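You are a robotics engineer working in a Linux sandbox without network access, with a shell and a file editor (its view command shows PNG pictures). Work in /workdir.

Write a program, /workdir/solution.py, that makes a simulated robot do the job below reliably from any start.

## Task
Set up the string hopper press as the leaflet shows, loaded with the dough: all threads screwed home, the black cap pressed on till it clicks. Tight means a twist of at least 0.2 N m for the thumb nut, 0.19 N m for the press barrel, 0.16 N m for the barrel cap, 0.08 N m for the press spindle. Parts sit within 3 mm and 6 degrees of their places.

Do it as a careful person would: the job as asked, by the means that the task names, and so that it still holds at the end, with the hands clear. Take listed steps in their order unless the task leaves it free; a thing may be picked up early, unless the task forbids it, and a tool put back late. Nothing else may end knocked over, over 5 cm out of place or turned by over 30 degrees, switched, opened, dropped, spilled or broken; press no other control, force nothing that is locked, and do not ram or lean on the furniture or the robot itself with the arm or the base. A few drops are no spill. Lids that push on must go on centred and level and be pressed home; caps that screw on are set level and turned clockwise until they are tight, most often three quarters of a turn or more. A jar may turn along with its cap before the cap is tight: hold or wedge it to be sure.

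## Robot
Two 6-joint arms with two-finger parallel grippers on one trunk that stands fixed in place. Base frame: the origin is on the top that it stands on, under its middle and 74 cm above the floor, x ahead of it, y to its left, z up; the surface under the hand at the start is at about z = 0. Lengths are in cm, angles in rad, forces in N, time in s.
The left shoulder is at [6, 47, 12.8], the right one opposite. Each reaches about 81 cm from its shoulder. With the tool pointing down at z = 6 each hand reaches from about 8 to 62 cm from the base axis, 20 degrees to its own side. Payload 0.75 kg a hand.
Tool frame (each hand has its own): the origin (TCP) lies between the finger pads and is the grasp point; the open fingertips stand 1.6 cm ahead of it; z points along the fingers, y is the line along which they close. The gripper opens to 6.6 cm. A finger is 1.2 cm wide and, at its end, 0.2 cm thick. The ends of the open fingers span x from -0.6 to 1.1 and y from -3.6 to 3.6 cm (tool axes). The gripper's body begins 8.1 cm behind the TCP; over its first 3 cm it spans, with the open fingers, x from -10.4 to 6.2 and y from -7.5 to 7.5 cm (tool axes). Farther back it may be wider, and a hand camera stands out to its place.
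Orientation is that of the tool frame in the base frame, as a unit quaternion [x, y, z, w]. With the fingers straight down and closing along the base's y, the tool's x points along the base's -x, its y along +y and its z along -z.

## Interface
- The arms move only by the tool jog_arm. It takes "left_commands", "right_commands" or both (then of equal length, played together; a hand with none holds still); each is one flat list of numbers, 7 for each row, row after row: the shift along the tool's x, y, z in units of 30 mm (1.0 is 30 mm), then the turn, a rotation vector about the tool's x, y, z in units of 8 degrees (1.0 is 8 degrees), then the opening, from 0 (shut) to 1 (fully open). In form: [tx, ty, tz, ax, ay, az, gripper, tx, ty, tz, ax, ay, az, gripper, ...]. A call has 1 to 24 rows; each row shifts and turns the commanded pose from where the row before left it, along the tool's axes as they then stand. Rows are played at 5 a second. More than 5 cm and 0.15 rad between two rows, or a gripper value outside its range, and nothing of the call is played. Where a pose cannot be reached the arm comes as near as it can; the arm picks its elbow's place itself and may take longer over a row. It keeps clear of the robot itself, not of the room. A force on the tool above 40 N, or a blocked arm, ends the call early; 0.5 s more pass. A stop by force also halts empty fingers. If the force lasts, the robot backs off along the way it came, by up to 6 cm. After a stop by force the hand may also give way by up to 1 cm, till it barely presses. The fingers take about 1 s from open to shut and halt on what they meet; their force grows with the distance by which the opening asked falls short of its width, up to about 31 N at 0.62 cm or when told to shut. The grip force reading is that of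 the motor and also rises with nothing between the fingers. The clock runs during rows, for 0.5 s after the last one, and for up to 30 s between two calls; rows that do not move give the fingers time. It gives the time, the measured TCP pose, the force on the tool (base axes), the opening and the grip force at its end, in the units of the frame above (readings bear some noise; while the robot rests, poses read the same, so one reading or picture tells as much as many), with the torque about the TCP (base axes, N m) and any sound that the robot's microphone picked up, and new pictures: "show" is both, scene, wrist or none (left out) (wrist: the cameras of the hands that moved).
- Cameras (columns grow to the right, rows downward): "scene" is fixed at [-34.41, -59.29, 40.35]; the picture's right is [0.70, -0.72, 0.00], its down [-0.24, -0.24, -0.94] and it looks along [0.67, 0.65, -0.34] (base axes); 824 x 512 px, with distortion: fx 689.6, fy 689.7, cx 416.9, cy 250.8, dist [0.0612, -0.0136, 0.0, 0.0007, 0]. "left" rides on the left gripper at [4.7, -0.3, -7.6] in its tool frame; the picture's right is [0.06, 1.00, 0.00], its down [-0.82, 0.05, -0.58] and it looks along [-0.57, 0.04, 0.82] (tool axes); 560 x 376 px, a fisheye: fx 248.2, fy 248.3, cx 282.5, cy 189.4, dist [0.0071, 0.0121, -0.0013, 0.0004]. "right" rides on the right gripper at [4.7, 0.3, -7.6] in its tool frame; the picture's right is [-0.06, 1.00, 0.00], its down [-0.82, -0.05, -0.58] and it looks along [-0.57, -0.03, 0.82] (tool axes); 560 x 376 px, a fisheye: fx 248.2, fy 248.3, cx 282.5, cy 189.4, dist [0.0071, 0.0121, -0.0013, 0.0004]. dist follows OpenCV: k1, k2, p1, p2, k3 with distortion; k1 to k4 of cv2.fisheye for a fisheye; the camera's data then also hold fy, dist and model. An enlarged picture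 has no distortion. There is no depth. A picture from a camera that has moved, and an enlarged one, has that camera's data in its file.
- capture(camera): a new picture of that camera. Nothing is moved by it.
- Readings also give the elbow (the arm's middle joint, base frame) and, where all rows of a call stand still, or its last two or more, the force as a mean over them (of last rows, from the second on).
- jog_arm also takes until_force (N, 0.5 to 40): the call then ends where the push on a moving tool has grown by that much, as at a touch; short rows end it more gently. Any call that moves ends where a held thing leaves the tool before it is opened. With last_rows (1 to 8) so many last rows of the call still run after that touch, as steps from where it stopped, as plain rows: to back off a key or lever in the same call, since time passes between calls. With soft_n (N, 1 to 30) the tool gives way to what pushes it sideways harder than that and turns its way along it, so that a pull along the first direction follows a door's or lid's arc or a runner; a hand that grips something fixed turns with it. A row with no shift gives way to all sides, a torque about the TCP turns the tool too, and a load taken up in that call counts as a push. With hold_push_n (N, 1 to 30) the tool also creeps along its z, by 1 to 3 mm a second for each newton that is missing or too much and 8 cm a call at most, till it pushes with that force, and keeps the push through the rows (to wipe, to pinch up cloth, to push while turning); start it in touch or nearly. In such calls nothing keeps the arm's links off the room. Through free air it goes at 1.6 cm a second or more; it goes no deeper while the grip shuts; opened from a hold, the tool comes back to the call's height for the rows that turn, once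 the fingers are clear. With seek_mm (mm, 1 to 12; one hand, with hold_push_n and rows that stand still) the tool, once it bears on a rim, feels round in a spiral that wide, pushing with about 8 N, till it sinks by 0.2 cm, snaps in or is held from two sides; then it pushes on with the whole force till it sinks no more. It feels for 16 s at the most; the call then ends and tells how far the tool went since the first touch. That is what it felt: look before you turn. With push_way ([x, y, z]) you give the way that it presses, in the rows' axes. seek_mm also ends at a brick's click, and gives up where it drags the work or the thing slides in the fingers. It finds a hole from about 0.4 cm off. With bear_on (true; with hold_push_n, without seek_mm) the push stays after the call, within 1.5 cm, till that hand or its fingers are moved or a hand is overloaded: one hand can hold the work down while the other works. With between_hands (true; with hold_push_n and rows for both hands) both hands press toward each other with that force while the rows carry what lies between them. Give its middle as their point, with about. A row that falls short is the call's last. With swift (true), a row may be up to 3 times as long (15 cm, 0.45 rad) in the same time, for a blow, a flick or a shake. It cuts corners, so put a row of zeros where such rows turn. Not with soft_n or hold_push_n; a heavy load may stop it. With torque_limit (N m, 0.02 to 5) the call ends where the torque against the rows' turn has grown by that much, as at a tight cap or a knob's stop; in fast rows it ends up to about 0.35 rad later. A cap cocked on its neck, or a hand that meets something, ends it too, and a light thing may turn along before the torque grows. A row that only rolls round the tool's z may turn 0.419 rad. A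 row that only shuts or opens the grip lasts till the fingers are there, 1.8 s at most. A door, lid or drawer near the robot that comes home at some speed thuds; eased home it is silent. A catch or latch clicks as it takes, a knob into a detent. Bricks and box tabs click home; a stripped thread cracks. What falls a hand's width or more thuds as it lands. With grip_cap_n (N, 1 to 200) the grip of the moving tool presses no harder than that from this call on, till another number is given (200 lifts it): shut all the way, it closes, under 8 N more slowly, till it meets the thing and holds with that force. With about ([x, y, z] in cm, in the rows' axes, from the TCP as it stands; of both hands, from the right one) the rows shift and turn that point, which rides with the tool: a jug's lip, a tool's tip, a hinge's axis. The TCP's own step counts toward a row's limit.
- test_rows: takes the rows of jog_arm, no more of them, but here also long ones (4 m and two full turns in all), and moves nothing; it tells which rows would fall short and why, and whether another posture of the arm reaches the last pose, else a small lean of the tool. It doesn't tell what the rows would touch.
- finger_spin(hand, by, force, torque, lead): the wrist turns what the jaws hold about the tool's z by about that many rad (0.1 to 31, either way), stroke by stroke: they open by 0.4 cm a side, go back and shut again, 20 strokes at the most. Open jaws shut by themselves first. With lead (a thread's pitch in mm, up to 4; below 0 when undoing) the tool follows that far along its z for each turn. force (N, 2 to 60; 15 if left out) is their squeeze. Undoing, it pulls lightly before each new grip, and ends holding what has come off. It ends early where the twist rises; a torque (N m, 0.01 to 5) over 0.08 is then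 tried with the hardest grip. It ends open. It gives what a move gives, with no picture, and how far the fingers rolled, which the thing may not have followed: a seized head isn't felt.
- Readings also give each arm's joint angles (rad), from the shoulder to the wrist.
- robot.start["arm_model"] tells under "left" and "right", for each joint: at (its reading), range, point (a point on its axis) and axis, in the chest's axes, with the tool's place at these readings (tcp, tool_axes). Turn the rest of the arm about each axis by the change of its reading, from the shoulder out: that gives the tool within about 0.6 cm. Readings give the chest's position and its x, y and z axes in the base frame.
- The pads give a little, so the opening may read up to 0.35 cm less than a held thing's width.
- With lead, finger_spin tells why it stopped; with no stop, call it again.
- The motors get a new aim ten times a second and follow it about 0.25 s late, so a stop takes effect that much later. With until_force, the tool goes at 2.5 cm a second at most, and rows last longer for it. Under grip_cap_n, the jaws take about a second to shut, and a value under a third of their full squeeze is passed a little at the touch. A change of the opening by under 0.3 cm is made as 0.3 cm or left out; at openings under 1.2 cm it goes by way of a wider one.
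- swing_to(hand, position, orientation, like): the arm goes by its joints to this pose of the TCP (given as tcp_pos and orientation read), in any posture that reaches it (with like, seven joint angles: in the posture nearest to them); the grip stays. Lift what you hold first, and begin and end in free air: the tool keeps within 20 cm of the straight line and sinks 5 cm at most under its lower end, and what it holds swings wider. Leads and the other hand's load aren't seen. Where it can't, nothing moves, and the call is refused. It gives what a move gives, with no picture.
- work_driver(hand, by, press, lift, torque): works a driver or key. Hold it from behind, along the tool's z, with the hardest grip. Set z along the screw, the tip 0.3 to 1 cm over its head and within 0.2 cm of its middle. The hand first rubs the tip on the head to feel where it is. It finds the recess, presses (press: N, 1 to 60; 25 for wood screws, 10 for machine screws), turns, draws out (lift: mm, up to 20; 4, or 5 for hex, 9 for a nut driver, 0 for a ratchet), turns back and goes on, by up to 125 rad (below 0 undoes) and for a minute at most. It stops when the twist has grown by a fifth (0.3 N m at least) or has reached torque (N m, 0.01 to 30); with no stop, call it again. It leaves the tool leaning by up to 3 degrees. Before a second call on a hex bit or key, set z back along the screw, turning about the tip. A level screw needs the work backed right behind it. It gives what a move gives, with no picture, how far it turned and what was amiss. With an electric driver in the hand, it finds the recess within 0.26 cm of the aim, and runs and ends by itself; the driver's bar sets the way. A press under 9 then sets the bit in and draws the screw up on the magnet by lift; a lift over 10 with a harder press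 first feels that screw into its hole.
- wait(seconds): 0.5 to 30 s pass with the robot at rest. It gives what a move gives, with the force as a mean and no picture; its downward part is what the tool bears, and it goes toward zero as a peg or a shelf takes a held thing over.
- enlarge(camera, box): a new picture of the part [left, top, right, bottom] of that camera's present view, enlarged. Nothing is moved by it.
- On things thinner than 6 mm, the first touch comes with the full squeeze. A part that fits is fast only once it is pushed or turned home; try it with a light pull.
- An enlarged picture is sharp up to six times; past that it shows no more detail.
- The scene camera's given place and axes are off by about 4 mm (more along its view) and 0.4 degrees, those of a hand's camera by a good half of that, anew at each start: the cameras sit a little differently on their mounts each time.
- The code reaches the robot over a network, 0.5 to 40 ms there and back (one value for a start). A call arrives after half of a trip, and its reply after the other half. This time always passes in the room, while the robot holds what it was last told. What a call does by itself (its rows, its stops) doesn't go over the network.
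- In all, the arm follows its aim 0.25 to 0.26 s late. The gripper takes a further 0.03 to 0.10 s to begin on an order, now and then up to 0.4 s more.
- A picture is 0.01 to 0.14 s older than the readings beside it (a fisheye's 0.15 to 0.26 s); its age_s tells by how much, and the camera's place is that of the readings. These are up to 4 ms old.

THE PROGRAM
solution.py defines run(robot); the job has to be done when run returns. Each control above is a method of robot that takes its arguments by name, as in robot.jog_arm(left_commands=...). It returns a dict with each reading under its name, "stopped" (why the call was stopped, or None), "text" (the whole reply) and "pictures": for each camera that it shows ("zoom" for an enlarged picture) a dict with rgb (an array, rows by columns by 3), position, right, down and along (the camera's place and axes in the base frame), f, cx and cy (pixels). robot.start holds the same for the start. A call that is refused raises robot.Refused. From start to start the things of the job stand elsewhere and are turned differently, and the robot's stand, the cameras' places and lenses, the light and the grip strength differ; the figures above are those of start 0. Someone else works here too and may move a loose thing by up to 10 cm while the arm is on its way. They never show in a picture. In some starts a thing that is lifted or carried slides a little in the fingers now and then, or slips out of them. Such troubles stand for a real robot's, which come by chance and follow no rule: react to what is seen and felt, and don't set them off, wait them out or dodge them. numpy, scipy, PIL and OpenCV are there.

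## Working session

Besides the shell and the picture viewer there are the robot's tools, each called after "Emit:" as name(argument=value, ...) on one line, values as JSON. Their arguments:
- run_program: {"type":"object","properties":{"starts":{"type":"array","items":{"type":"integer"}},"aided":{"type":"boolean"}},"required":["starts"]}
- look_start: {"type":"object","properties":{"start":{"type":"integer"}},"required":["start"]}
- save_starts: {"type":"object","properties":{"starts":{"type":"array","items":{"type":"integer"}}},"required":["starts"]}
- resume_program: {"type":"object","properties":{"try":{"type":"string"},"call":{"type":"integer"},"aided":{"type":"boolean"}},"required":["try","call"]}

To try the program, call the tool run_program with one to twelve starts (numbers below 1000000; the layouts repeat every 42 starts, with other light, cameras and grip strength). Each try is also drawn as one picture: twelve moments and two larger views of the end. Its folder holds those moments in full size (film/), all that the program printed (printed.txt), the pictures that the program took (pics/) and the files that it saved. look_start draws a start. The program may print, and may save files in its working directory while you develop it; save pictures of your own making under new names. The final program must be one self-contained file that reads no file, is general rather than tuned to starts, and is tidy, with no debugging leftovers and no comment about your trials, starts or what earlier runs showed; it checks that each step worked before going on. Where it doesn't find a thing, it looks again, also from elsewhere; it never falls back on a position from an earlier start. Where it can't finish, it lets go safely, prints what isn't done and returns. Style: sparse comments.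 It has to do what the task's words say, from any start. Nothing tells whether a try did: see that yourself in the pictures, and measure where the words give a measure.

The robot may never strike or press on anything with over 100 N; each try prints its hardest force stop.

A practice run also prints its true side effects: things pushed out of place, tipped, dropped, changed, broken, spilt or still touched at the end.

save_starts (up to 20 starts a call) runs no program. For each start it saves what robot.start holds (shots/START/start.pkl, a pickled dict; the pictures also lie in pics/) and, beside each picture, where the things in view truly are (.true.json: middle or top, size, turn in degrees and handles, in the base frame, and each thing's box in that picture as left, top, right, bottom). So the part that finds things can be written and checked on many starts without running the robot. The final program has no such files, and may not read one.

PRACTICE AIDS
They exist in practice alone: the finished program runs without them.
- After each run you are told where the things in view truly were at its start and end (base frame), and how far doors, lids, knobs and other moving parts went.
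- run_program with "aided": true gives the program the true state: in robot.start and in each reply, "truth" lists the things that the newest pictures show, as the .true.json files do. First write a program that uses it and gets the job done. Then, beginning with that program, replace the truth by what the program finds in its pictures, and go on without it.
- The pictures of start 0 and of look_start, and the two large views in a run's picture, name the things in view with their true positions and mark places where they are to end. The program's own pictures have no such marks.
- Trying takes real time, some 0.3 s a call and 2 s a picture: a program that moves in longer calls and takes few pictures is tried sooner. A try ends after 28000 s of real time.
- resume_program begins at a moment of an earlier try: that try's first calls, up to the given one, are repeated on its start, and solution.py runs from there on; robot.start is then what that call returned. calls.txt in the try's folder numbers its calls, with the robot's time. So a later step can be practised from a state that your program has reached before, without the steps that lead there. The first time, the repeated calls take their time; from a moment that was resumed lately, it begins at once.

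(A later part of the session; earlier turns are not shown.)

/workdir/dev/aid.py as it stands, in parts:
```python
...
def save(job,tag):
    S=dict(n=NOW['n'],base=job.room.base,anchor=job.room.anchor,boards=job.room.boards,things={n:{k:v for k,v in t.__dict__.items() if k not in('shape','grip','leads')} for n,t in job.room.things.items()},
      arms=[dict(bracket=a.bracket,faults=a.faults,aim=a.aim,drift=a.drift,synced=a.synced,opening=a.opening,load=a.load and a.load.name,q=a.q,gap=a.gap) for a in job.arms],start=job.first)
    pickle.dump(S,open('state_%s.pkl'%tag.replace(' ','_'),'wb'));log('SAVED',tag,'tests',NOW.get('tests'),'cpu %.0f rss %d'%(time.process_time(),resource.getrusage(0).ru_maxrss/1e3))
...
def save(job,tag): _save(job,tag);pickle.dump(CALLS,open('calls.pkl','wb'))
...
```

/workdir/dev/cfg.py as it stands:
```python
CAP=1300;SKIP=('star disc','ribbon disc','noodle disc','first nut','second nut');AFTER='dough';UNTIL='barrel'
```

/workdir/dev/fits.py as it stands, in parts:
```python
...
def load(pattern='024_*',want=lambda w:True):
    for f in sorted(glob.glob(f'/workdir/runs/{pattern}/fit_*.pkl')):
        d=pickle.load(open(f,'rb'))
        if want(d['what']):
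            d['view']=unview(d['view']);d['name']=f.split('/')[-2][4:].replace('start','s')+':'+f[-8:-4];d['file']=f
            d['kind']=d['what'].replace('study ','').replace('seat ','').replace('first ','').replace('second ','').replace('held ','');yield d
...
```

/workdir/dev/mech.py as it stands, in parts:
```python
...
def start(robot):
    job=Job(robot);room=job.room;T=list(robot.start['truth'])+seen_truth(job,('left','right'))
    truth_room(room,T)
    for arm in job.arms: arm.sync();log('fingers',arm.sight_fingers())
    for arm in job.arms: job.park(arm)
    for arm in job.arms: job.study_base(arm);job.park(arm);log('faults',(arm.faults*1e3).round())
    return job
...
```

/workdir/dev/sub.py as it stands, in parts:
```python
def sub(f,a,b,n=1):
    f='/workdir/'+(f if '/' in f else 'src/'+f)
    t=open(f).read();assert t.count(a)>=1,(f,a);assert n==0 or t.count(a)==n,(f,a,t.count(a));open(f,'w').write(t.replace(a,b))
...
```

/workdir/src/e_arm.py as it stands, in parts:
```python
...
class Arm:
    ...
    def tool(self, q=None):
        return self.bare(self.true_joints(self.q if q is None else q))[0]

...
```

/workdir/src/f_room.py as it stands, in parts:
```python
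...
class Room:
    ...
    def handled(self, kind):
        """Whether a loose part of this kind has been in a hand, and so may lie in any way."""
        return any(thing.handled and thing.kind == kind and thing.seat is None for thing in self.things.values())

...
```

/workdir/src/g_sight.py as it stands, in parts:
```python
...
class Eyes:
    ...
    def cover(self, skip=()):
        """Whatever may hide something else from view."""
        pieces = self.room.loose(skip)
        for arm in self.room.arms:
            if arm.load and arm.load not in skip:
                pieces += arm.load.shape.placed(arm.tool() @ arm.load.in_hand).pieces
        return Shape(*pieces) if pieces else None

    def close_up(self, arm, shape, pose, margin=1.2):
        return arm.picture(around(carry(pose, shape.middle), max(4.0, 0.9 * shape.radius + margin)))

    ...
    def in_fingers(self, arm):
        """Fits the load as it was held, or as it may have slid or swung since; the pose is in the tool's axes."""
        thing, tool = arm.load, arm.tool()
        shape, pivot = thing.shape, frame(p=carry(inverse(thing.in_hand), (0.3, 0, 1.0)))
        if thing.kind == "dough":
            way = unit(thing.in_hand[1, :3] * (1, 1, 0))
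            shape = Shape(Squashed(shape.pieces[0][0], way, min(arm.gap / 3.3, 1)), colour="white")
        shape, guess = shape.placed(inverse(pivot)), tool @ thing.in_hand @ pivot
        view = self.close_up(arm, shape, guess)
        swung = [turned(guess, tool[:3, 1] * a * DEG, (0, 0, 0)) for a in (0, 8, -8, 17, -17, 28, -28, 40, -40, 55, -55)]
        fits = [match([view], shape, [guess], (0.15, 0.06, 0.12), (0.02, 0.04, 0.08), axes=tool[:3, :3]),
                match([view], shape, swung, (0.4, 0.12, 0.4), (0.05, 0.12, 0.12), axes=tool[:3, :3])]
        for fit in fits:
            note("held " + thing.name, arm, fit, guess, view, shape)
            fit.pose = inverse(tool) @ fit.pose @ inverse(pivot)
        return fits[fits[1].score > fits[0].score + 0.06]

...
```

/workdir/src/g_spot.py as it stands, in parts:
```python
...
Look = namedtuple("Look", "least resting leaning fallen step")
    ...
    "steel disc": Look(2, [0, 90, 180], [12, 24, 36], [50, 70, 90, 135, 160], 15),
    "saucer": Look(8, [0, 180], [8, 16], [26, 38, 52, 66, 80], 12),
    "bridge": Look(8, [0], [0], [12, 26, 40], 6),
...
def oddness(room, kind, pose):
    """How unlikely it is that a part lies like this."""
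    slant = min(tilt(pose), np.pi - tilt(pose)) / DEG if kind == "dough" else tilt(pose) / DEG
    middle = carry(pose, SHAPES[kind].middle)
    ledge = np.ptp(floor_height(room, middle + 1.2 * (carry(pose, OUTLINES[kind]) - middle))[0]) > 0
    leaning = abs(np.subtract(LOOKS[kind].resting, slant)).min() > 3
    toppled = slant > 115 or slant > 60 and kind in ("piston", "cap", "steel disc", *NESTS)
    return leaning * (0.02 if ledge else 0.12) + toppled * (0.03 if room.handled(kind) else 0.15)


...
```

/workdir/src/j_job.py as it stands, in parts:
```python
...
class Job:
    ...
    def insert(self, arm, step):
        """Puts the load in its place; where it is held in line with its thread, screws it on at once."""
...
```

```bash
cd /workdir && for d in runs/028* runs/031* runs/032*; do echo $d $(stat -c '%y' $d/state_base.pkl | cut -c12-19) $(stat -c '%y' $d/log.txt | cut -c12-19) $(tail -1 $d/calls.txt) $(grep SAVED $d/log.txt | tail -1 | grep -o "cpu.*"); done; free -m; nproc
```

```text
runs/028_start1 20:18:39 21:06:47 1800 1912.1 s jog_arm cpu 163 rss 524
runs/028_start20 20:22:15 21:13:24 2065 2268.2 s jog_arm cpu 190 rss 473
runs/028_start22 20:18:13 21:12:19 1953 2185.0 s jog_arm cpu 177 rss 416
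runs/028_start23 20:16:33 21:03:45 1763 1855.6 s jog_arm cpu 141 rss 447
runs/028_start24 20:18:32 21:11:20 1946 2128.6 s jog_arm cpu 169 rss 423
runs/028_start25 20:17:16 21:06:27 1696 1983.6 s jog_arm cpu 155 rss 446
runs/028_start26 20:21:47 21:08:04 1821 2003.6 s jog_arm cpu 161 rss 562
runs/028_start27 20:18:40 21:20:29 2274 2701.4 s jog_arm cpu 142 rss 576
runs/031_start13 23:03:22 23:11:23 514 542.6 s enlarge cpu 90 rss 400
runs/031_start2 23:03:51 00:44:00 3541 4212.4 s jog_arm cpu 279 rss 407
runs/031_start3 23:03:01 23:42:58 1806 1785.7 s enlarge cpu 191 rss 407
runs/031_start8 23:06:51 00:13:37 3175 3010.8 s enlarge cpu 247 rss 432
runs/032_start42 01:04:55 01:18:14 1135 784.0 s jog_arm cpu 95 rss 410
runs/032_start47 01:04:22 01:16:17 617 761.1 s jog_arm cpu 93 rss 409
               total        used        free      shared  buff/cache   available
Mem:            3984         406        2784          13        1065        3578
Swap:              0           0           0
2
```

```bash
cd /workdir && python - <<'E'
import sys;sys.path.insert(0,'dev')
from sub import sub,between
G='src/g_spot.py';S='src/g_sight.py'
sub(G,'Look(8, [0, 180], [8, 16]','Look(8, [0], [8, 16]')
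sub(G,'(0.03 if room.handled(kind)','(0.05 if room.handled(kind)')
sub(S,'''        view = self.close_up(arm, shape, guess)
''','''        view, others = self.close_up(arm, shape, guess), self.cover([thing]) if thing.kind == "saucer" else None
''')
sub(S,'(0.02, 0.04, 0.08), axes=tool[:3, :3])','(0.02, 0.04, 0.08), others, tool[:3, :3])')
sub(S,'(0.05, 0.12, 0.12), axes=tool[:3, :3])','(0.05, 0.12, 0.12), others, tool[:3, :3])')
E
echo "CAP=3000" > dev/cfg.py; python dev/dry.py 4 && python build.py dev/aid.py dev/cfg.py; rm -rf /tmp/src_033; cp -r src /tmp/src_033; df -h /workdir | tail -1
```

```text
start 4 sim 1109 calls 1154 pics 195 cpu 13.7
2816 lines
/dev/vda        252G   16G   66G  19% /
```

Emit:
run_program(starts=[46,48,49,51,52,53,54,56], aided=true)

```text
start 46: the program ran to its end; ended at 7 s after 3 calls; force stops 0; side effects: none; picture: runs/033_start46/film.png
truly, at the start (base frame, cm): press base middle [34.6, -3.5, 4.5], turned -88.0 degrees; steel saucer middle [35.5, 29.5, 1.9], turned -146.0 degrees; press bridge middle [46.0, 27.5, 2.6], turned -90.0 degrees; steel disc middle [30.8, -43.3, 1.5], turned 15.0 degrees; star disc middle [20.1, 15.3, 1.3], turned 176.0 degrees; ribbon disc middle [21.3, 23.5, 1.5], turned 72.0 degrees; noodle disc middle [12.0, 33.7, 0.6], turned 111.0 degrees; dough roll middle [24.8, -21.9, 3.3], turned -57.0 degrees; press piston middle [38.1, -44.1, 2.3], turned 79.0 degrees; hand wheel middle [34.3, -24.2, 1.7], turned -96.0 degrees; thumb nut middle [32.6, 19.7, 1.8], turned -81.0 degrees; thumb nut middle [47.9, 10.1, 1.8], turned 43.0 degrees; press barrel middle [45.4, -24.4, 3.6], turned -179.0 degrees; barrel cap middle [43.8, -32.3, 2.6], turned 87.0 degrees; press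 spindle middle [22.3, -41.2, 2.2], turned -26.0 degrees; wheel cap middle [43.1, -17.5, 1.0], turned 174.0 degrees
truly, at the end (base frame, cm): press base middle [34.6, -3.5, 4.5], turned -88.0 degrees; steel saucer middle [35.5, 29.5, 1.9], turned -146.0 degrees; press bridge middle [46.0, 27.5, 2.6], turned -90.0 degrees; steel disc middle [30.8, -43.3, 1.5], turned 15.0 degrees; star disc middle [20.1, 15.3, 1.3], turned 176.0 degrees; ribbon disc middle [21.3, 23.5, 1.5], turned 72.0 degrees; noodle disc middle [12.0, 33.7, 0.6], turned 111.0 degrees; dough roll middle [24.8, -21.9, 3.3], turned -57.0 degrees; press piston middle [38.1, -44.1, 2.3], turned 79.0 degrees; hand wheel middle [34.3, -24.2, 1.7], turned -96.0 degrees; thumb nut middle [32.6, 19.7, 1.8], turned -81.0 degrees; thumb nut middle [47.9, 10.1, 1.8], turned 43.0 degrees; press barrel middle [45.4, -24.4, 3.6], turned -179.0 degrees; barrel cap middle [43.8, -32.3, 2.6], turned 87.0 degrees; press spindle middle [22.3, -41.2, 2.2], turned -26.0 degrees; wheel cap middle [43.1, -17.5, 1.0], turned 174.0 degrees
crash

start 48: the program ran to its end; ended at 2116 s after 1894 calls; force stops 0; side effects: none; picture: runs/033_start48/film.png
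truly, at the start (base frame, cm): press base middle [38.3, -3.0, 4.5], turned -90.0 degrees; steel saucer middle [35.2, 37.2, 1.9], turned -111.0 degrees; press bridge middle [46.0, 27.5, 2.6], turned -90.0 degrees; steel disc middle [22.1, -31.4, 1.5], turned 177.0 degrees; star disc middle [19.5, 35.6, 1.1], turned -126.0 degrees; ribbon disc middle [22.3, 17.4, 1.5], turned 15.0 degrees; noodle disc middle [17.3, 10.4, 0.6], turned 148.0 degrees; dough roll middle [34.0, -18.6, 3.3], turned 126.0 degrees; press piston middle [30.9, -36.9, 2.3], turned -165.0 degrees; hand wheel middle [35.2, -26.5, 1.7], turned -90.0 degrees; thumb nut middle [33.7, 24.8, 1.8], turned 50.0 degrees; thumb nut middle [30.4, 17.2, 1.8], turned 80.0 degrees; press barrel middle [45.9, -19.9, 3.3], turned 157.0 degrees; barrel cap middle [49.1, -32.1, 2.6], turned -152.0 degrees; press spindle middle [25.7, -42.9, 2.2], turned -73.0 degrees; wheel cap middle [38.5, -43.1, 1.7], turned -20.0 degrees
truly, at the end (base frame, cm): press base middle [19.2, -4.5, 4.5], turned -76.0 degrees; steel saucer middle [21.5, -4.0, 3.2], turned -22.0 degrees; press bridge middle [21.6, -4.0, 7.7], turned -76.0 degrees; star disc middle [11.6, 0.5, 2.8], turned -16.0 degrees; ribbon disc middle [13.3, -6.1, 2.8], turned 104.0 degrees; noodle disc middle [14.8, -12.4, 2.8], turned 44.0 degrees; hand wheel middle [21.6, -4.0, 22.5], turned -166.0 degrees; thumb nut middle [23.3, -10.9, 8.4], turned -78.0 degrees; thumb nut middle [19.9, 3.1, 8.4], turned 150.0 degrees; press barrel middle [21.6, -4.0, 11.8], turned -29.0 degrees; barrel cap middle [21.6, -4.0, 16.5], turned 8.0 degrees; press spindle middle [21.6, -4.0, 20.1], turned -76.0 degrees; wheel cap middle [21.6, -4.0, 24.1], turned -169.0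 degrees; barrel board middle [35.5, -31.5, 1.7], turned -90.0 degrees; bridge board middle [35.5, 24.0, 1.0], turned -90.0 degrees

start 49: the program ran to its end; ended at 1906 s after 1576 calls; force stops 0; side effects: none; picture: runs/033_start49/film.png
truly, at the start (base frame, cm): press base middle [30.4, 6.8, 4.5], turned -179.0 degrees; steel saucer middle [33.7, 45.5, 1.9], turned 12.0 degrees; press bridge middle [45.9, 36.1, 2.6], turned -89.0 degrees; steel disc middle [21.1, -13.7, 1.5], turned 59.0 degrees; star disc middle [13.9, 29.5, 0.6], turned 61.0 degrees; ribbon disc middle [22.9, 34.4, 1.5], turned 129.0 degrees; noodle disc middle [11.8, 20.4, 0.6], turned 135.0 degrees; dough roll middle [27.8, -4.9, 2.6], turned -126.0 degrees; press piston middle [34.5, -8.1, 2.1], turned 146.0 degrees; hand wheel middle [34.0, -20.8, 1.7], turned 89.0 degrees; thumb nut middle [36.9, 30.0, 1.8], turned 74.0 degrees; thumb nut middle [37.8, 21.6, 1.8], turned 72.0 degrees; press barrel middle [44.9, -14.4, 5.2], turned 85.0 degrees; barrel cap middle [47.3, -25.4, 2.6], turned -22.0 degrees; press spindle middle [38.4, -32.1, 2.2], turned -66.0 degrees; wheel cap middle [33.6, -30.9, 1.7], turned 161.0 degrees
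truly, at the end (base frame, cm): press base middle [24.9, 7.3, 4.5], turned 180.0 degrees; steel saucer middle [24.8, 4.9, 3.2], turned 72.0 degrees; press bridge middle [24.8, 5.0, 7.7], turned 180.0 degrees; star disc middle [31.5, 13.5, 2.8], turned 59.0 degrees; ribbon disc middle [25.0, 13.7, 2.8], turned -180.0 degrees; noodle disc middle [18.5, 13.5, 2.8], turned 180.0 degrees; hand wheel middle [24.8, 5.0, 22.5], turned 24.0 degrees; thumb nut middle [32.1, 4.9, 8.4], turned 123.0 degrees; thumb nut middle [17.7, 5.0, 8.4], turned 91.0 degrees; press barrel middle [24.8, 5.0, 11.8], turned 114.0 degrees; barrel cap middle [24.8, 5.0, 16.5], turned 22.0 degrees; press spindle middle [24.8, 5.0, 20.1], turned -64.0 degrees; wheel cap middle [24.8, 5.0, 24.1], turned 75.0 degrees; bridge board middle [35.5, 32.3, 1.0], turned -89.0 degrees; barrel board middle [34.4, -22.4, 1.7], turned -95.0 degrees

start 51: the program ran to its end; ended at 2036 s after 1938 calls; force stops 0; side effects: none; picture: runs/033_start51/film.png
truly, at the start (base frame, cm): press base middle [33.1, 5.9, 4.5], turned 9.0 degrees; steel saucer middle [35.1, 48.3, 1.9], turned 15.0 degrees; press bridge middle [46.0, 37.5, 2.6], turned -90.0 degrees; steel disc middle [25.3, -8.7, 1.5], turned 79.0 degrees; star disc middle [15.3, 20.9, 0.6], turned -24.0 degrees; ribbon disc middle [27.0, 24.9, 1.5], turned 174.0 degrees; noodle disc middle [4.2, 30.2, 0.6], turned 168.0 degrees; dough roll middle [41.8, -39.5, 1.6], turned 179.0 degrees; press piston middle [21.7, -31.6, 2.3], turned -31.0 degrees; hand wheel middle [35.2, -16.5, 1.7], turned -90.0 degrees; thumb nut middle [30.4, 35.4, 1.8], turned 1.0 degrees; thumb nut middle [35.9, 21.3, 1.8], turned 62.0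 degrees; press barrel middle [45.7, -17.0, 3.6], turned 128.0 degrees; barrel cap middle [29.0, -27.5, 2.6], turned 170.0 degrees; press spindle middle [39.5, -6.8, 1.5], turned 21.0 degrees; wheel cap middle [51.5, -32.2, 1.2], turned 46.0 degrees
truly, at the end (base frame, cm): press base middle [17.6, 2.6, 4.5], turned 5.0 degrees; steel saucer middle [17.3, 5.0, 3.2], turned 154.0 degrees; press bridge middle [17.4, 4.9, 7.7], turned -175.0 degrees; star disc middle [11.7, -4.2, 2.8], turned -54.0 degrees; ribbon disc middle [18.2, -3.5, 2.8], turned -174.0 degrees; noodle disc middle [24.6, -3.0, 2.8], turned 126.0 degrees; hand wheel middle [17.4, 4.9, 22.5], turned -23.0 degrees; thumb nut middle [10.2, 4.3, 8.4], turned 59.0 degrees; thumb nut middle [24.5, 5.6, 8.4], turned 147.0 degrees; press barrel middle [17.4, 4.9, 11.8], turned -37.0 degrees; barrel cap middle [17.4, 4.9, 16.5], turned -136.0 degrees; press spindle middle [17.4, 4.9, 20.1], turned 155.0 degrees; wheel cap middle [17.4, 4.9, 24.1], turned 130.0 degrees; bridge board middle [35.5, 34.0, 1.0], turned -90.0 degrees; barrel board middle [35.5, -21.5, 1.7], turned -90.0 degrees; press leaflet middle [63.2, 8.0, 13.3], turned -89.0 degrees

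start 52: the program ran to its end; ended at 2196 s after 2031 calls; force stops 0; side effects: none; picture: runs/033_start52/film.png
truly, at the start (base frame, cm): press base middle [34.8, -3.9, 4.5], turned -90.0 degrees; steel saucer middle [32.1, 34.6, 1.9], turned 103.0 degrees; press bridge middle [46.0, 27.5, 2.6], turned -90.0 degrees; steel disc middle [19.9, -21.5, 1.2], turned 67.0 degrees; star disc middle [25.5, 24.4, 1.5], turned 95.0 degrees; ribbon disc middle [10.9, 14.5, 0.6], turned 172.0 degrees; noodle disc middle [10.7, 32.0, 0.6], turned -84.0 degrees; dough roll middle [24.6, -28.9, 3.3], turned -171.0 degrees; press piston middle [41.4, -35.2, 2.3], turned -24.0 degrees; hand wheel middle [20.3, -39.0, 1.7], turned -56.0 degrees; thumb nut middle [34.8, 21.1, 1.8], turned -94.0 degrees; thumb nut middle [44.0, 14.0, 1.8], turned 175.0 degrees; press barrel middle [45.3, -20.5, 3.6], turned 38.0 degrees; barrel cap middle [51.1, -33.6, 2.4], turned 39.0 degrees; press spindle middle [44.8, -45.2, 2.1], turned -70.0 degrees; wheel cap middle [30.6, -44.9, 1.7], turned -150.0 degrees
truly, at the end (base frame, cm): press base middle [17.2, -3.3, 4.5], turned -123.0 degrees; steel saucer middle [19.2, -4.5, 3.2], turned -126.0 degrees; press bridge middle [19.2, -4.5, 7.7], turned -123.0 degrees; steel disc middle [19.2, -4.5, 8.4], turned 19.0 degrees; star disc middle [15.6, 5.7, 2.8], turned 58.0 degrees; ribbon disc middle [12.0, 0.1, 2.8], turned -122.0 degrees; noodle disc middle [8.4, -5.3, 2.8], turned -2.0 degrees; dough roll middle [19.1, -4.6, 10.6], turned 151.0 degrees; press piston middle [19.2, -4.4, 14.4], turned 0.0 degrees; hand wheel middle [19.2, -4.5, 22.5], turned 16.0 degrees; thumb nut middle [23.1, 1.5, 8.4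], turned 150.0 degrees; thumb nut middle [15.3, -10.6, 8.4], turned -178.0 degrees; press barrel middle [19.2, -4.5, 11.8], turned -28.0 degrees; barrel cap middle [19.2, -4.5, 16.5], turned -29.0 degrees; press spindle middle [19.2, -4.5, 20.1], turned -77.0 degrees; wheel cap middle [19.2, -4.5, 24.1], turned 29.0 degrees

start 53: the program ran to its end; ended at 3004 s after 2474 calls; force stops 0; side effects: none; picture: runs/033_start53/film.png
truly, at the start (base frame, cm): press base middle [37.6, 6.8, 4.5], turned -175.0 degrees; steel saucer middle [34.5, 42.0, 1.9], turned -90.0 degrees; press bridge middle [46.0, 37.5, 2.6], turned -90.0 degrees; steel disc middle [19.5, -11.6, 1.1], turned 143.0 degrees; star disc middle [10.9, 22.5, 0.6], turned 89.0 degrees; ribbon disc middle [24.7, 42.8, 1.5], turned 7.0 degrees; noodle disc middle [21.0, 23.9, 1.5], turned 175.0 degrees; dough roll middle [27.1, -16.9, 3.3], turned 5.0 degrees; press piston middle [24.1, -32.4, 2.3], turned -64.0 degrees; hand wheel middle [35.2, -16.5, 1.7], turned -90.0 degrees; thumb nut middle [34.5, 29.5, 1.8], turned -61.0 degrees; thumb nut middle [31.4, 20.6, 1.8], turned -2.0 degrees; press barrel middle [47.2, -15.0, 3.6], turned 37.0 degrees; barrel cap middle [37.0, -34.6, 2.6], turned 118.0 degrees; press spindle middle [24.7, -25.6, 2.2], turned 82.0 degrees; wheel cap middle [37.5, -23.9, 1.7], turned -97.0 degrees
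truly, at the end (base frame, cm): press base middle [16.3, 2.0, 4.5], turned 178.0 degrees; steel saucer middle [16.2, -0.4, 3.2], turned -109.0 degrees; press bridge middle [16.1, -0.4, 7.7], turned 178.0 degrees; steel disc middle [16.1, -0.4, 8.5], turned 144.0 degrees; star disc middle [23.1, 8.0, 2.8], turned 119.0 degrees; ribbon disc middle [16.5, 8.2, 2.8], turned -2.0 degrees; noodle disc middle [9.9, 8.5, 2.8], turned 177.0 degrees; dough roll middle [16.2, -0.5, 10.6], turned -27.0 degrees; press piston middle [24.1, -32.4, 2.3], turned -64.0 degrees; hand wheel middle [35.2, -16.5, 1.7], turned -90.0 degrees; thumb nut middle [23.4, -0.7, 8.4], turned 122.0 degrees; thumb nut middle [9.0, -0.2, 8.7], turned -4.0 degrees; press barrel middle [72.3, -29.7, 2.7], turned 175.0 degrees; barrel cap middle [37.0, -34.6, 2.6], turned 118.0 degrees; press spindle middle [23.9, -25.4, 2.2], turned 152.0 degrees; wheel cap middle [37.5, -23.9, 1.7], turned -97.0 degrees
crash

start 54: the program ran to its end; ended at 2297 s after 2219 calls; force stops 0; side effects: none; picture: runs/033_start54/film.png
truly, at the start (base frame, cm): press base middle [35.5, 6.9, 4.5], turned -90.0 degrees; steel saucer middle [31.5, 41.4, 1.9], turned -171.0 degrees; press bridge middle [41.0, 37.5, 2.6], turned -90.0 degrees; steel disc middle [20.9, -9.8, 1.5], turned 33.0 degrees; star disc middle [-0.4, 22.9, 0.6], turned -155.0 degrees; ribbon disc middle [18.7, 44.1, 1.5], turned -49.0 degrees; noodle disc middle [9.3, 27.8, 0.6], turned 135.0 degrees; dough roll middle [20.5, -24.3, 3.3], turned -21.0 degrees; press piston middle [44.6, -31.6, 2.3], turned -27.0 degrees; hand wheel middle [30.2, -16.5, 1.7], turned -90.0 degrees; thumb nut middle [29.6, 32.5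, 1.8], turned 128.0 degrees; thumb nut middle [40.8, 22.2, 1.8], turned -32.0 degrees; press barrel middle [41.1, -16.7, 3.6], turned 96.0 degrees; barrel cap middle [28.2, -36.2, 2.3], turned 129.0 degrees; press spindle middle [31.1, -26.8, 2.2], turned -179.0 degrees; wheel cap middle [10.6, -9.6, 1.0], turned 112.0 degrees
truly, at the end (base frame, cm): press base middle [21.1, 4.3, 4.5], turned -83.0 degrees; steel saucer middle [23.5, 4.5, 3.2], turned -169.0 degrees; press bridge middle [23.5, 4.6, 7.7], turned -83.0 degrees; star disc middle [14.1, 10.2, 2.8], turned -143.0 degrees; ribbon disc middle [14.9, 3.7, 2.8], turned -83.0 degrees; noodle disc middle [15.7, -3.0, 2.8], turned 37.0 degrees; hand wheel middle [23.5, 4.6, 22.5], turned 23.0 degrees; thumb nut middle [22.6, 11.7, 8.4], turned -111.0 degrees; thumb nut middle [24.4, -2.5, 8.4], turned 59.0 degrees; press barrel middle [23.5, 4.6, 11.8], turned 71.0 degrees; barrel cap middle [23.5, 4.6, 16.5], turned -88.0 degrees; press spindle middle [23.5, 4.6, 20.1], turned 17.0 degrees; wheel cap middle [23.5, 4.6, 24.1], turned 150.0 degrees; bridge board middle [30.5, 34.0, 1.0], turned -90.0 degrees; barrel board middle [30.5, -21.5, 1.7], turned -90.0 degrees; press leaflet middle [57.4, 3.4, 13.3], turned -90.0 degrees

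start 56: the program ran to its end; ended at 2300 s after 2055 calls; force stops 0; side effects: none; picture: runs/033_start56/film.png
truly, at the start (base frame, cm): press base middle [39.5, 5.6, 4.5], turned -92.0 degrees; steel saucer middle [34.0, 48.5, 1.8], turned 94.0 degrees; press bridge middle [46.0, 37.5, 2.6], turned -90.0 degrees; steel disc middle [38.5, -33.1, 1.5], turned -78.0 degrees; star disc middle [15.4, 23.4, 0.6], turned -110.0 degrees; ribbon disc middle [20.7, 35.4, 1.5], turned -180.0 degrees; noodle disc middle [26.4, 35.5, 1.5], turned 171.0 degrees; dough roll middle [26.7, -33.9, 3.3], turned 49.0 degrees; press piston middle [33.1, -25.0, 2.3], turned 3.0 degrees; hand wheel middle [35.2, -16.5, 1.7], turned -90.0 degrees; thumb nut middle [38.4, 40.2, 1.8], turned 1.0 degrees; thumb nut middle [42.5, 19.1, 1.3], turned -178.0 degrees; press barrel middle [46.4, -14.9, 3.6], turned -112.0 degrees; barrel cap middle [45.3, -21.5, 2.6], turned 90.0 degrees; press spindle middle [49.2, -32.1, 2.2], turned 28.0 degrees; wheel cap middle [19.5, -13.4, 0.8], turned -59.0 degrees
truly, at the end (base frame, cm): press base middle [16.9, 3.6, 4.5], turned -57.0 degrees; steel saucer middle [18.9, 5.1, 3.2], turned 115.0 degrees; press bridge middle [18.8, 5.0, 7.7], turned -57.0 degrees; star disc middle [8.1, 5.8, 2.8], turned -117.0 degrees; ribbon disc middle [11.7, 0.3, 2.8], turned 123.0 degrees; noodle disc middle [15.1, -5.2, 2.8], turned -177.0 degrees; hand wheel middle [18.9, 5.0, 22.5], turned 16.0 degrees; thumb nut middle [15.0, 11.0, 8.4], turned 77.0 degrees; thumb nut middle [22.8, -1.1, 8.4], turned 163.0 degrees; press barrel middle [18.8, 5.0, 11.8], turned -176.0 degrees; barrel cap middle [18.8, 5.0, 16.5], turned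 151.0 degrees; press spindle middle [18.8, 5.0, 20.1], turned -162.0 degrees; wheel cap middle [18.8, 5.0, 24.1], turned -9.0 degrees; bridge board middle [35.5, 34.0, 1.0], turned -90.0 degrees; barrel board middle [35.5, -21.5, 1.7], turned -90.0 degrees; press leaflet middle [62.8, 7.8, 13.3], turned -89.0 degrees
```

```bash
cd /workdir; cat runs/033_start46/log.txt | cut -c1-200; for s in 48 49 51 52 53 54 56; do echo "== $s"; grep -E "TROUBLE|relay|!!|GAVE|DONE|Cap|EXCEP" runs/033_start$s/log.txt | grep -v "heard" | cut -c1-140; done
```

```text
    6 #2   !! stopped in row 19 (left hand): the arm was blocked; the commanded pose is now the measured []
    6 #2 TROUBLE the left arm was stopped: stopped in row 19 (left hand): the arm was blocked; the commanded pose is now the me 
    7 #3 TROUBLE no free way for the arm 
    7 #3 TROUBLE no free way for the arm 
    7 #3 Traceback (most recent call last):
  File "solution.py", line 2779, in run
    job.persist(job.get_bearings, 3)
    ~~~~~~~~~~~^^^^^^^^^^^^^^^^^^^^^
  File "solution.py", line 2667, in persist
    return action()
  File "solution.py", line 2349, in get_bearings
    room.make_way(None)
    ~~~~~~~~~~~~~^^^^^^
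  File "solution.py", line 1200, in make_way
    self.travel(arm, q)
    ~~~~~~~~~~~^^^^^^^^
  File "solution.py", line 1181, in travel
    raise Trouble("no free way for the arm")
<run_path>.Trouble: no free way for the arm

== 48
  677 #606 TROUBLE the saucer does not sit right 
 1008 #903 relay l [34.  2.  0.] [0. 0. 1.] second nut (1.2, 1.2, 2.75, 0.85, 31, 1.3, False)
 2107 #1892 DONE
== 49
 1901 #1575 DONE
== 51
 2027 #1936 DONE
== 52
  880 #887 relay l [36.  0.  0.] [0. 0. 1.] second nut (1.2, 1.2, 2.75, 0.85, 31, 1.3, False)
  904 #904   !! stopped in row 6 (left hand): the held thing left the tool; the commanded pose is now the  []
  904 #904 TROUBLE the left arm was stopped: stopped in row 6 (left hand): the held thing left the tool; the commanded pose is no 
  956 #945 relay r [44.   5.1  1.4] [0. 1. 0.] second nut (1.2, 1.2, 2.75, 0.85, 31, 1.3, False)
 1038 #998 relay l [ 48. -10.   0.] [0. 0. 1.] second nut (1.2, 1.2, 2.75, 0.85, 31, 1.3, False)
 2189 #2029 DONE
== 53
  760 #704 TROUBLE the first nut is not seen between the fingers 
  795 #736 TROUBLE the first nut is not seen between the fingers 
  830 #771 TROUBLE the first nut is not seen between the fingers 
  970 #1042 TROUBLE the second nut has slid in the fingers 
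 1451 #1498 TROUBLE the barrel is nowhere to be seen 
 1868 #1749 TROUBLE the barrel is nowhere to be seen 
 2290 #2013 TROUBLE the barrel is nowhere to be seen 
 2687 #2263 TROUBLE the barrel is nowhere to be seen 
    if NOW['t']-NOW.setdefault('t0',NOW['t'])>CAP: raise Cap()
<run_path>.Cap
== 54
  361 #392 TROUBLE the ribbon disc cannot be set down as it is held 
  362 #394 TROUBLE the ribbon disc cannot be set down as it is held 
  568 #693 TROUBLE the saucer does not sit right 
  717 #808 TROUBLE the first nut is not seen in the hand 
 1174 #1240 TROUBLE the dough is not where it was 
 1322 #1354   !! stopped in row 6 (left hand): the arm was blocked; the commanded pose is now the measured  []
 1322 #1354 TROUBLE the left arm was stopped: stopped in row 6 (left hand): the arm was blocked; the commanded pose is now the mea 
 1332 #1369 TROUBLE the base is not where it was 
 1834 #1785 TROUBLE the spindle has slid in the fingers 
 1864 #1818 TROUBLE the spindle has slid in the fingers 
 1943 #1874 TROUBLE the spindle has slid in the fingers 
 2188 #2140 relay r [ 19.19 -14.     1.9 ] [1. 0. 0.] black cap (0.8, 0.8, 2.0, 0.45, 31, 1.3, False)
 2288 #2217 DONE
== 56
  523 #524   !! stopped in row 6 (left hand): the held thing left the tool; the commanded pose is now the  []
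  523 #524 TROUBLE the left arm was stopped: stopped in row 6 (left hand): the held thing left the tool; the commanded pose is no 
  628 #613 TROUBLE the saucer does not sit right 
 1195 #1136 TROUBLE the steel disc is not where it was 
 1437 #1334 TROUBLE the barrel has slid in the fingers 
 1624 #1506   !! stopped in row 5 (right hand): the held thing left the tool; the commanded pose is now the []
 1624 #1506 TROUBLE the right arm was stopped: stopped in row 5 (right hand): the held thing left the tool; the commanded pose is  
 2291 #2053 DONE
```

View /workdir/runs/033_start46/film.png

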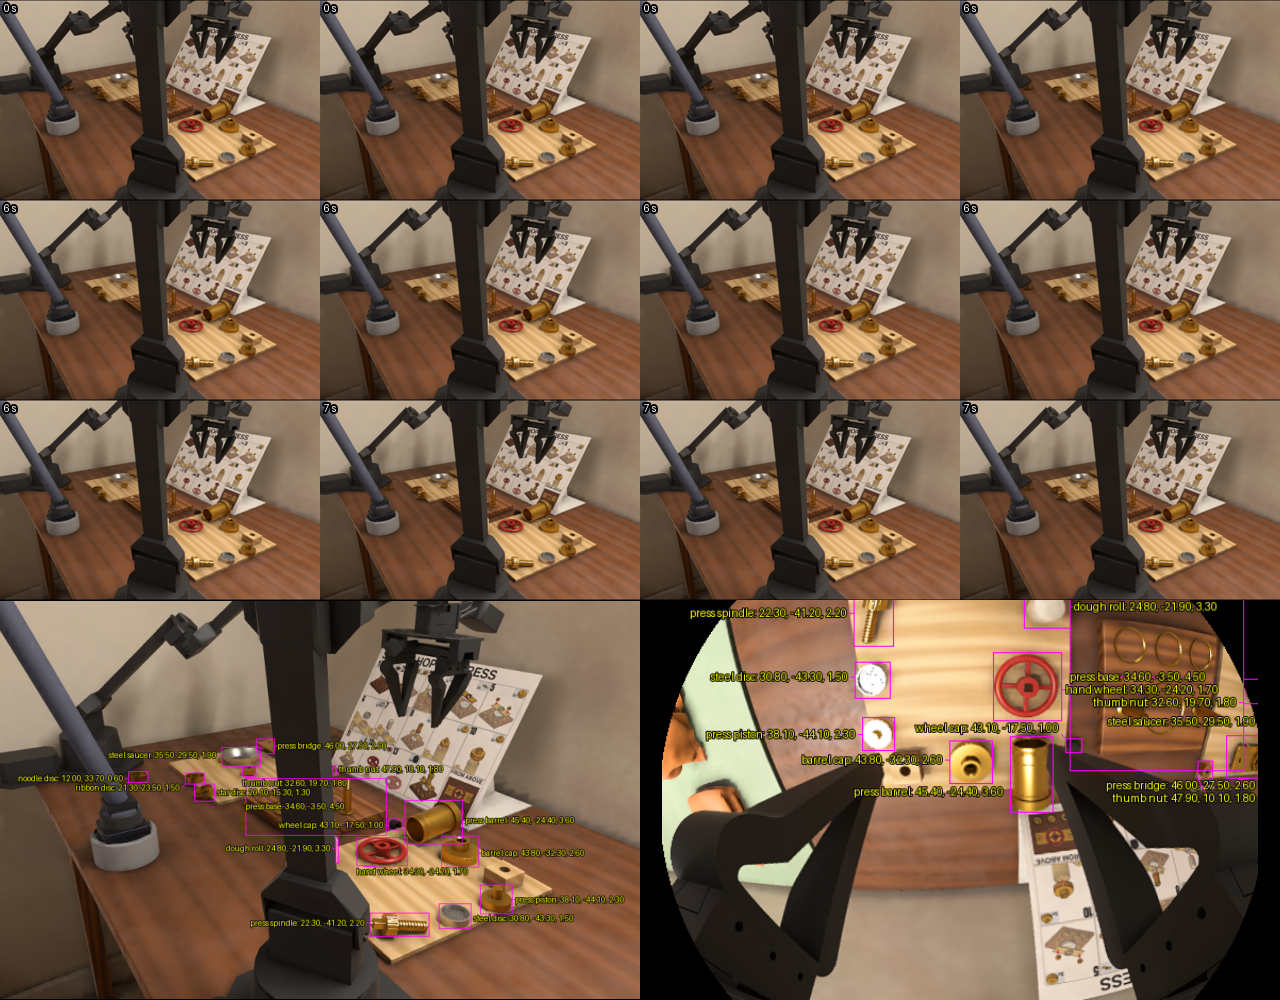

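```bash
cd /workdir && cat runs/033_start46/calls.txt; ls runs/033_start46 runs/033_start46/film; cat runs/033_start53/log.txt | awk '/===== dough/,0' | grep -v "held\|SAVED" | cut -c1-150 | head -50
```

```text
1 0.8 s swing_to
2 5.6 s jog_arm
3 6.8 s swing_to
runs/033_start46:
calls.txt
film
film.png
log.txt
pics
printed.txt
solution.py

runs/033_start46/film:
00_0s.png
01_0s.png
02_0s.png
03_6s.png
04_6s.png
05_6s.png
06_6s.png
07_6s.png
08_6s.png
09_7s.png
10_7s.png
11_7s.png
 1156 #1274 ===== dough
 1168 #1282 study dough r 0.66 n231 [-0.01 -0.05  0.19] [-0.7 -1.   0.1] ERR [ 0.02 -0.    0.14] tilt 0/0
 1177 #1288 dough r 0.84 n227 [-0.03  0.01 -0.05] [ 0.  -0.1  0. ] ERR [-0.02  0.01  0.09] tilt 0/0
 1182 #1292 settled r off [0.05 0.01 0.02] [-0.1  0.2 -0.1] gap 4.68 sq 0.1 F [ 0. -0. -1.]
 1183 #1293 rested r off [0.05 0.01 0.03] [-0.1  0.2 -0. ] gap 4.68 sq 0.0 F [-0.  1. -2.]
 1186 #1294 grip r off [ 0.09 -0.01  0.05] [0.  0.3 0.2] gap 2.99 sq 1.6 F [ 1.  2. -0.]
 1192 #1303 station r 0.54 n678 [ 0.04 -0.04 -0.  ] [ 0.   0.1 -0.2] ERR [-0.03  0.52 -0.03] tilt 0/0 dyaw -1
 1192 #1304 mate r 0.79 n325 [0.06 0.1  0.12] [ 0.  -0.1  0. ] 
 1198 #1310 hover r off [ 0.04  0.01 -0.06] [-0.2  0.   0.1] gap 2.99 sq 1.6 F [ 1.  8. -1.]
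 1200 #1311 dip r off [0.07 0.02 0.06] [-0.5  0.1  0. ] gap 2.99 sq 2.2 F [-0. -2.  2.] 0.5
 1201 #1312 sink r off [ 0.05 -0.09 -0.09] [-0.2 -0.   0.1] gap 2.99 sq 2.1 F [ 4. 14. -0.] 0.05
 1205 #1317 station r 0.48 n758 [ 0.02 -0.02  0.04] [ 0.  -0.1  0.2] ERR [-0.01  0.5   0.  ] tilt 0/0 dyaw -1
 1205 #1318 mate r 0.47 n1212 [0.05 0.16 0.07] [ 0.2 -0.2  0.1] 
 1205 #1318 seat dough r 0.81 n184 [ 0.13 -0.02  0.03] [ 1.1 -1.2  0. ] ERR [0.09 0.21 0.1 ] tilt 2/0
 1205 #1318 verify l [0.36 0.08 0.37 0.  ] [-0.08  0.07  0.02]
 1205 #1318 verify l [0.36 0.08 0.37 0.  ] [-0.08  0.07  0.02]
 1205 #1318 verify l [0.36 0.08 0.37 0.  ] [-0.08  0.07  0.02]
 1205 #1318 ===== barrel
 1219 #1326 study barrel r 0.05 n790 [-1.88  2.16 -0.02] [ 36.2  11.1 -37.7] ERR [-26.02  14.42   0.62] tilt 93/94
 1254 #1349 looks 3 cpu 161
 1285 #1371 looks 2 cpu 165
 1360 #1434 board l 0.91 n636 [-0.03  0.07 -0.02] [-0.  0.  0.] 
 1360 #1434 board r 0.86 n694 [-0.01 -0.05 -0.02] [-0.  -0.   0.1] 
 1360 #1434 found cap 1.70 [ 37. -35.   3.] ERR [-0.01 -0.02  0.04] tilt 0/0
 1360 #1434 found wheel 1.67 [ 35. -16.   2.] ERR [ 0.09  0.13 -0.18] tilt 0/0 dyaw -0
 1360 #1434 found piston 1.38 [ 24. -32.   2.] ERR [0.01 0.1  0.1 ] tilt 1/0
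 1360 #1434 found black cap 1.37 [ 38. -24.   2.] ERR [ 0.01  0.07 -0.1 ] tilt 1/0
 1360 #1434 found spindle 1.17 [ 24. -25.   2.] ERR [0.01 0.05 0.19] tilt 80/80
 1360 #1434 looks 16 cpu 184
 1434 #1471 found barrel 1.02 [9. 4. 4.] ERR [-63.61  34.09   1.76] tilt 88/94
 1434 #1471 looks 3 cpu 191
 1434 #1471 looks 0 cpu 191
 1434 #1471 looks 0 cpu 191
 1434 #1471 looks 0 cpu 191
 1434 #1471 looks 0 cpu 191
 1451 #1498 study barrel l 0.12 n790 [ 2.82 -2.95 -1.18] [-34.9 -30.5  35.5] ERR [-62.12  34.09   1.8 ] tilt 71/94
 1451 #1498 TROUBLE the barrel is nowhere to be seen 
 1498 #1524 looks 3 cpu 202
 1529 #1546 looks 2 cpu 206
 1602 #1608 board l 0.91 n634 [ 0.09 -0.06 -0.02] [-0.  0. -0.] 
 1602 #1608 board r 0.85 n696 [-0.04 -0.01 -0.01] [ 0.  -0.   0.1] 
 1602 #1608 found cap 1.69 [ 37. -35.   3.] ERR [-0.03 -0.04  0.03] tilt 0/0
 1602 #1608 found wheel 1.68 [ 35. -16.   2.] ERR [ 0.1   0.13 -0.16] tilt 0/0 dyaw -0
 1602 #1608 found piston 1.57 [ 24. -32.   2.] ERR [-0.03  0.05  0.09] tilt 1/0
 1602 #1608 found black cap 1.35 [ 38. -24.   2.] ERR [ 0.02  0.03 -0.16] tilt 0/0
 1602 #1608 found spindle 1.24 [ 24. -25.   2.] ERR [-0.02  0.02  0.18] tilt 80/80
 1602 #1608 looks 16 cpu 230
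 1679 #1644 looks 3 cpu 237
 1738 #1681 looks 4 cpu 244
 1785 #1705 looks 1 cpu 248
```

Emit:
save_starts(starts=[46])

```text
shots/46: start.pkl, pics/000_scene.true.json, pics/000_right.true.json, pics/000_left.true.json
```

```bash
cd /workdir && python - <<'E'
import pickle,numpy as np,glob
for f in sorted(glob.glob('shots/*/start.pkl'),key=lambda f:int(f.split('/')[1])):
    s=pickle.load(open(f,'rb'));print(f.split('/')[1],s['left_tcp_pos'],np.round(s['left_joint angles'],2).tolist(),s['right_tcp_pos'],np.round(s['right_joint angles'],2).tolist())
E
python -c "
from PIL import Image
a=[Image.open('/workdir/runs/033_start46/film/'+f) for f in ('00_0s.png','11_7s.png')];print(a[0].size)
m=Image.new('RGB',(a[0].width*2,a[0].height));m.paste(a[0],(0,0));m.paste(a[1],(a[0].width,0));m.save('/tmp/m.png')"
```

```text
0 [28.52, 5.66, 26.9] [1.07, 0.48, 0.0, 0.74, 0.0, 1.93, 1.07] [34.12, -24.26, 22.15] [0.68, 0.01, 0.0, 1.58, -0.0, 1.56, 0.68]
1 [39.68, 47.02, 29.28] [-0.0, -0.04, 0.0, 1.41, 0.0, 1.79, -0.0] [29.54, -29.68, 29.76] [0.63, -0.19, 0.0, 1.55, 0.0, 1.79, 0.63]
2 [32.98, 12.92, 21.87] [0.9, 0.27, 0.0, 1.24, 0.0, 1.64, 0.9] [36.3, -20.77, 21.92] [0.71, 0.15, 0.0, 1.41, 0.0, 1.59, 0.71]
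3 [28.99, 0.02, 21.77] [1.12, 0.74, 0.0, 0.45, 0.0, 1.96, 1.11] [30.96, -28.17, 32.09] [0.65, -0.1, 0.0, 1.38, -0.0, 1.88, 0.64]
4 [35.11, 4.81, 21.68] [0.97, 0.64, 0.0, 0.64, 0.0, 1.87, 0.96] [27.17, -22.74, 31.91] [0.85, -0.08, 0.0, 1.35, 0.0, 1.88, 0.85]
5 [29.02, -0.14, 21.76] [1.12, 0.76, 0.0, 0.43, 0.0, 1.97, 1.11] [29.16, -30.03, 32.57] [0.63, -0.19, 0.0, 1.45, 0.0, 1.89, 0.63]
6 [39.54, 46.99, 20.38] [0.0, -0.07, 0.0, 1.73, -0.0, 1.49, 0.0] [30.65, -42.85, 32.57] [0.17, -0.3, 0.0, 1.56, -0.0, 1.9, 0.17]
7 [34.04, 9.81, 21.94] [0.92, 0.4, 0.0, 1.05, 0.0, 1.71, 0.92] [31.6, -27.48, 27.57] [0.65, -0.11, 0.0, 1.54, 0.0, 1.72, 0.65]
8 [34.81, 6.85, 21.81] [0.95, 0.53, 0.0, 0.83, 0.0, 1.79, 0.95] [34.72, -23.33, 21.99] [0.69, 0.05, 0.0, 1.54, 0.0, 1.57, 0.69]
9 [34.98, 5.7, 21.89] [0.96, 0.59, 0.0, 0.73, 0.0, 1.84, 0.96] [31.57, -16.14, 22.1] [0.88, 0.14, 0.0, 1.41, 0.0, 1.59, 0.87]
10 [29.02, 0.52, 21.72] [1.11, 0.7, 0.0, 0.55, 0.0, 1.91, 1.11] [27.3, -39.66, 32.28] [0.33, -0.39, 0.0, 1.64, -0.0, 1.9, 0.33]
11 [34.81, 6.68, 21.8] [0.95, 0.54, 0.0, 0.82, 0.0, 1.8, 0.95] [28.88, -20.55, 29.99] [0.86, 0.0, 0.0, 1.33, 0.0, 1.82, 0.86]
12 [33.28, 12.28, 25.91] [0.91, 0.32, 0.0, 1.03, 0.0, 1.8, 0.9] [36.27, -20.79, 22.02] [0.71, 0.15, 0.0, 1.41, 0.0, 1.6, 0.71]
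13 [39.64, 47.06, 26.02] [-0.0, -0.07, 0.0, 1.54, -0.0, 1.68, -0.0] [31.86, -43.44, 26.48] [0.14, -0.31, 0.0, 1.78, -0.0, 1.68, 0.14]
14 [33.58, 11.3, 21.91] [0.91, 0.34, 0.0, 1.15, 0.0, 1.67, 0.91] [31.67, -15.81, 25.47] [0.88, 0.17, 0.0, 1.27, 0.0, 1.72, 0.88]
15 [28.97, 1.7, 21.73] [1.1, 0.61, 0.0, 0.7, 0.0, 1.85, 1.1] [31.28, -27.85, 29.06] [0.65, -0.12, 0.0, 1.49, 0.0, 1.77, 0.65]
16 [28.97, -0.74, 21.75] [1.12, 0.85, 0.0, 0.25, 0.0, 2.05, 1.12] [31.37, -27.75, 34.05] [0.65, -0.06, 0.0, 1.26, 0.0, 1.95, 0.65]
17 [39.62, 46.99, 20.49] [0.0, -0.07, 0.0, 1.73, -0.0, 1.49, 0.0] [28.36, -30.85, 34.79] [0.63, -0.2, 0.0, 1.38, -0.0, 1.97, 0.63]
18 [34.9, 6.38, 21.8] [0.95, 0.55, 0.0, 0.8, 0.0, 1.8, 0.95] [34.5, -23.66, 25.64] [0.69, 0.04, 0.0, 1.42, 0.0, 1.69, 0.68]
19 [29.01, 0.18, 21.81] [1.11, 0.73, 0.0, 0.48, 0.0, 1.94, 1.11] [31.24, -31.49, 25.39] [0.55, -0.2, 0.0, 1.7, 0.0, 1.65, 0.55]
46 [28.98, -0.8, 21.57] [1.12, 0.88, 0.0, 0.2, 0.0, 2.08, 1.12] [33.18, -31.44, 26.67] [0.52, -0.14, 0.0, 1.6, -0.0, 1.69, 0.52]
(640, 400)
```

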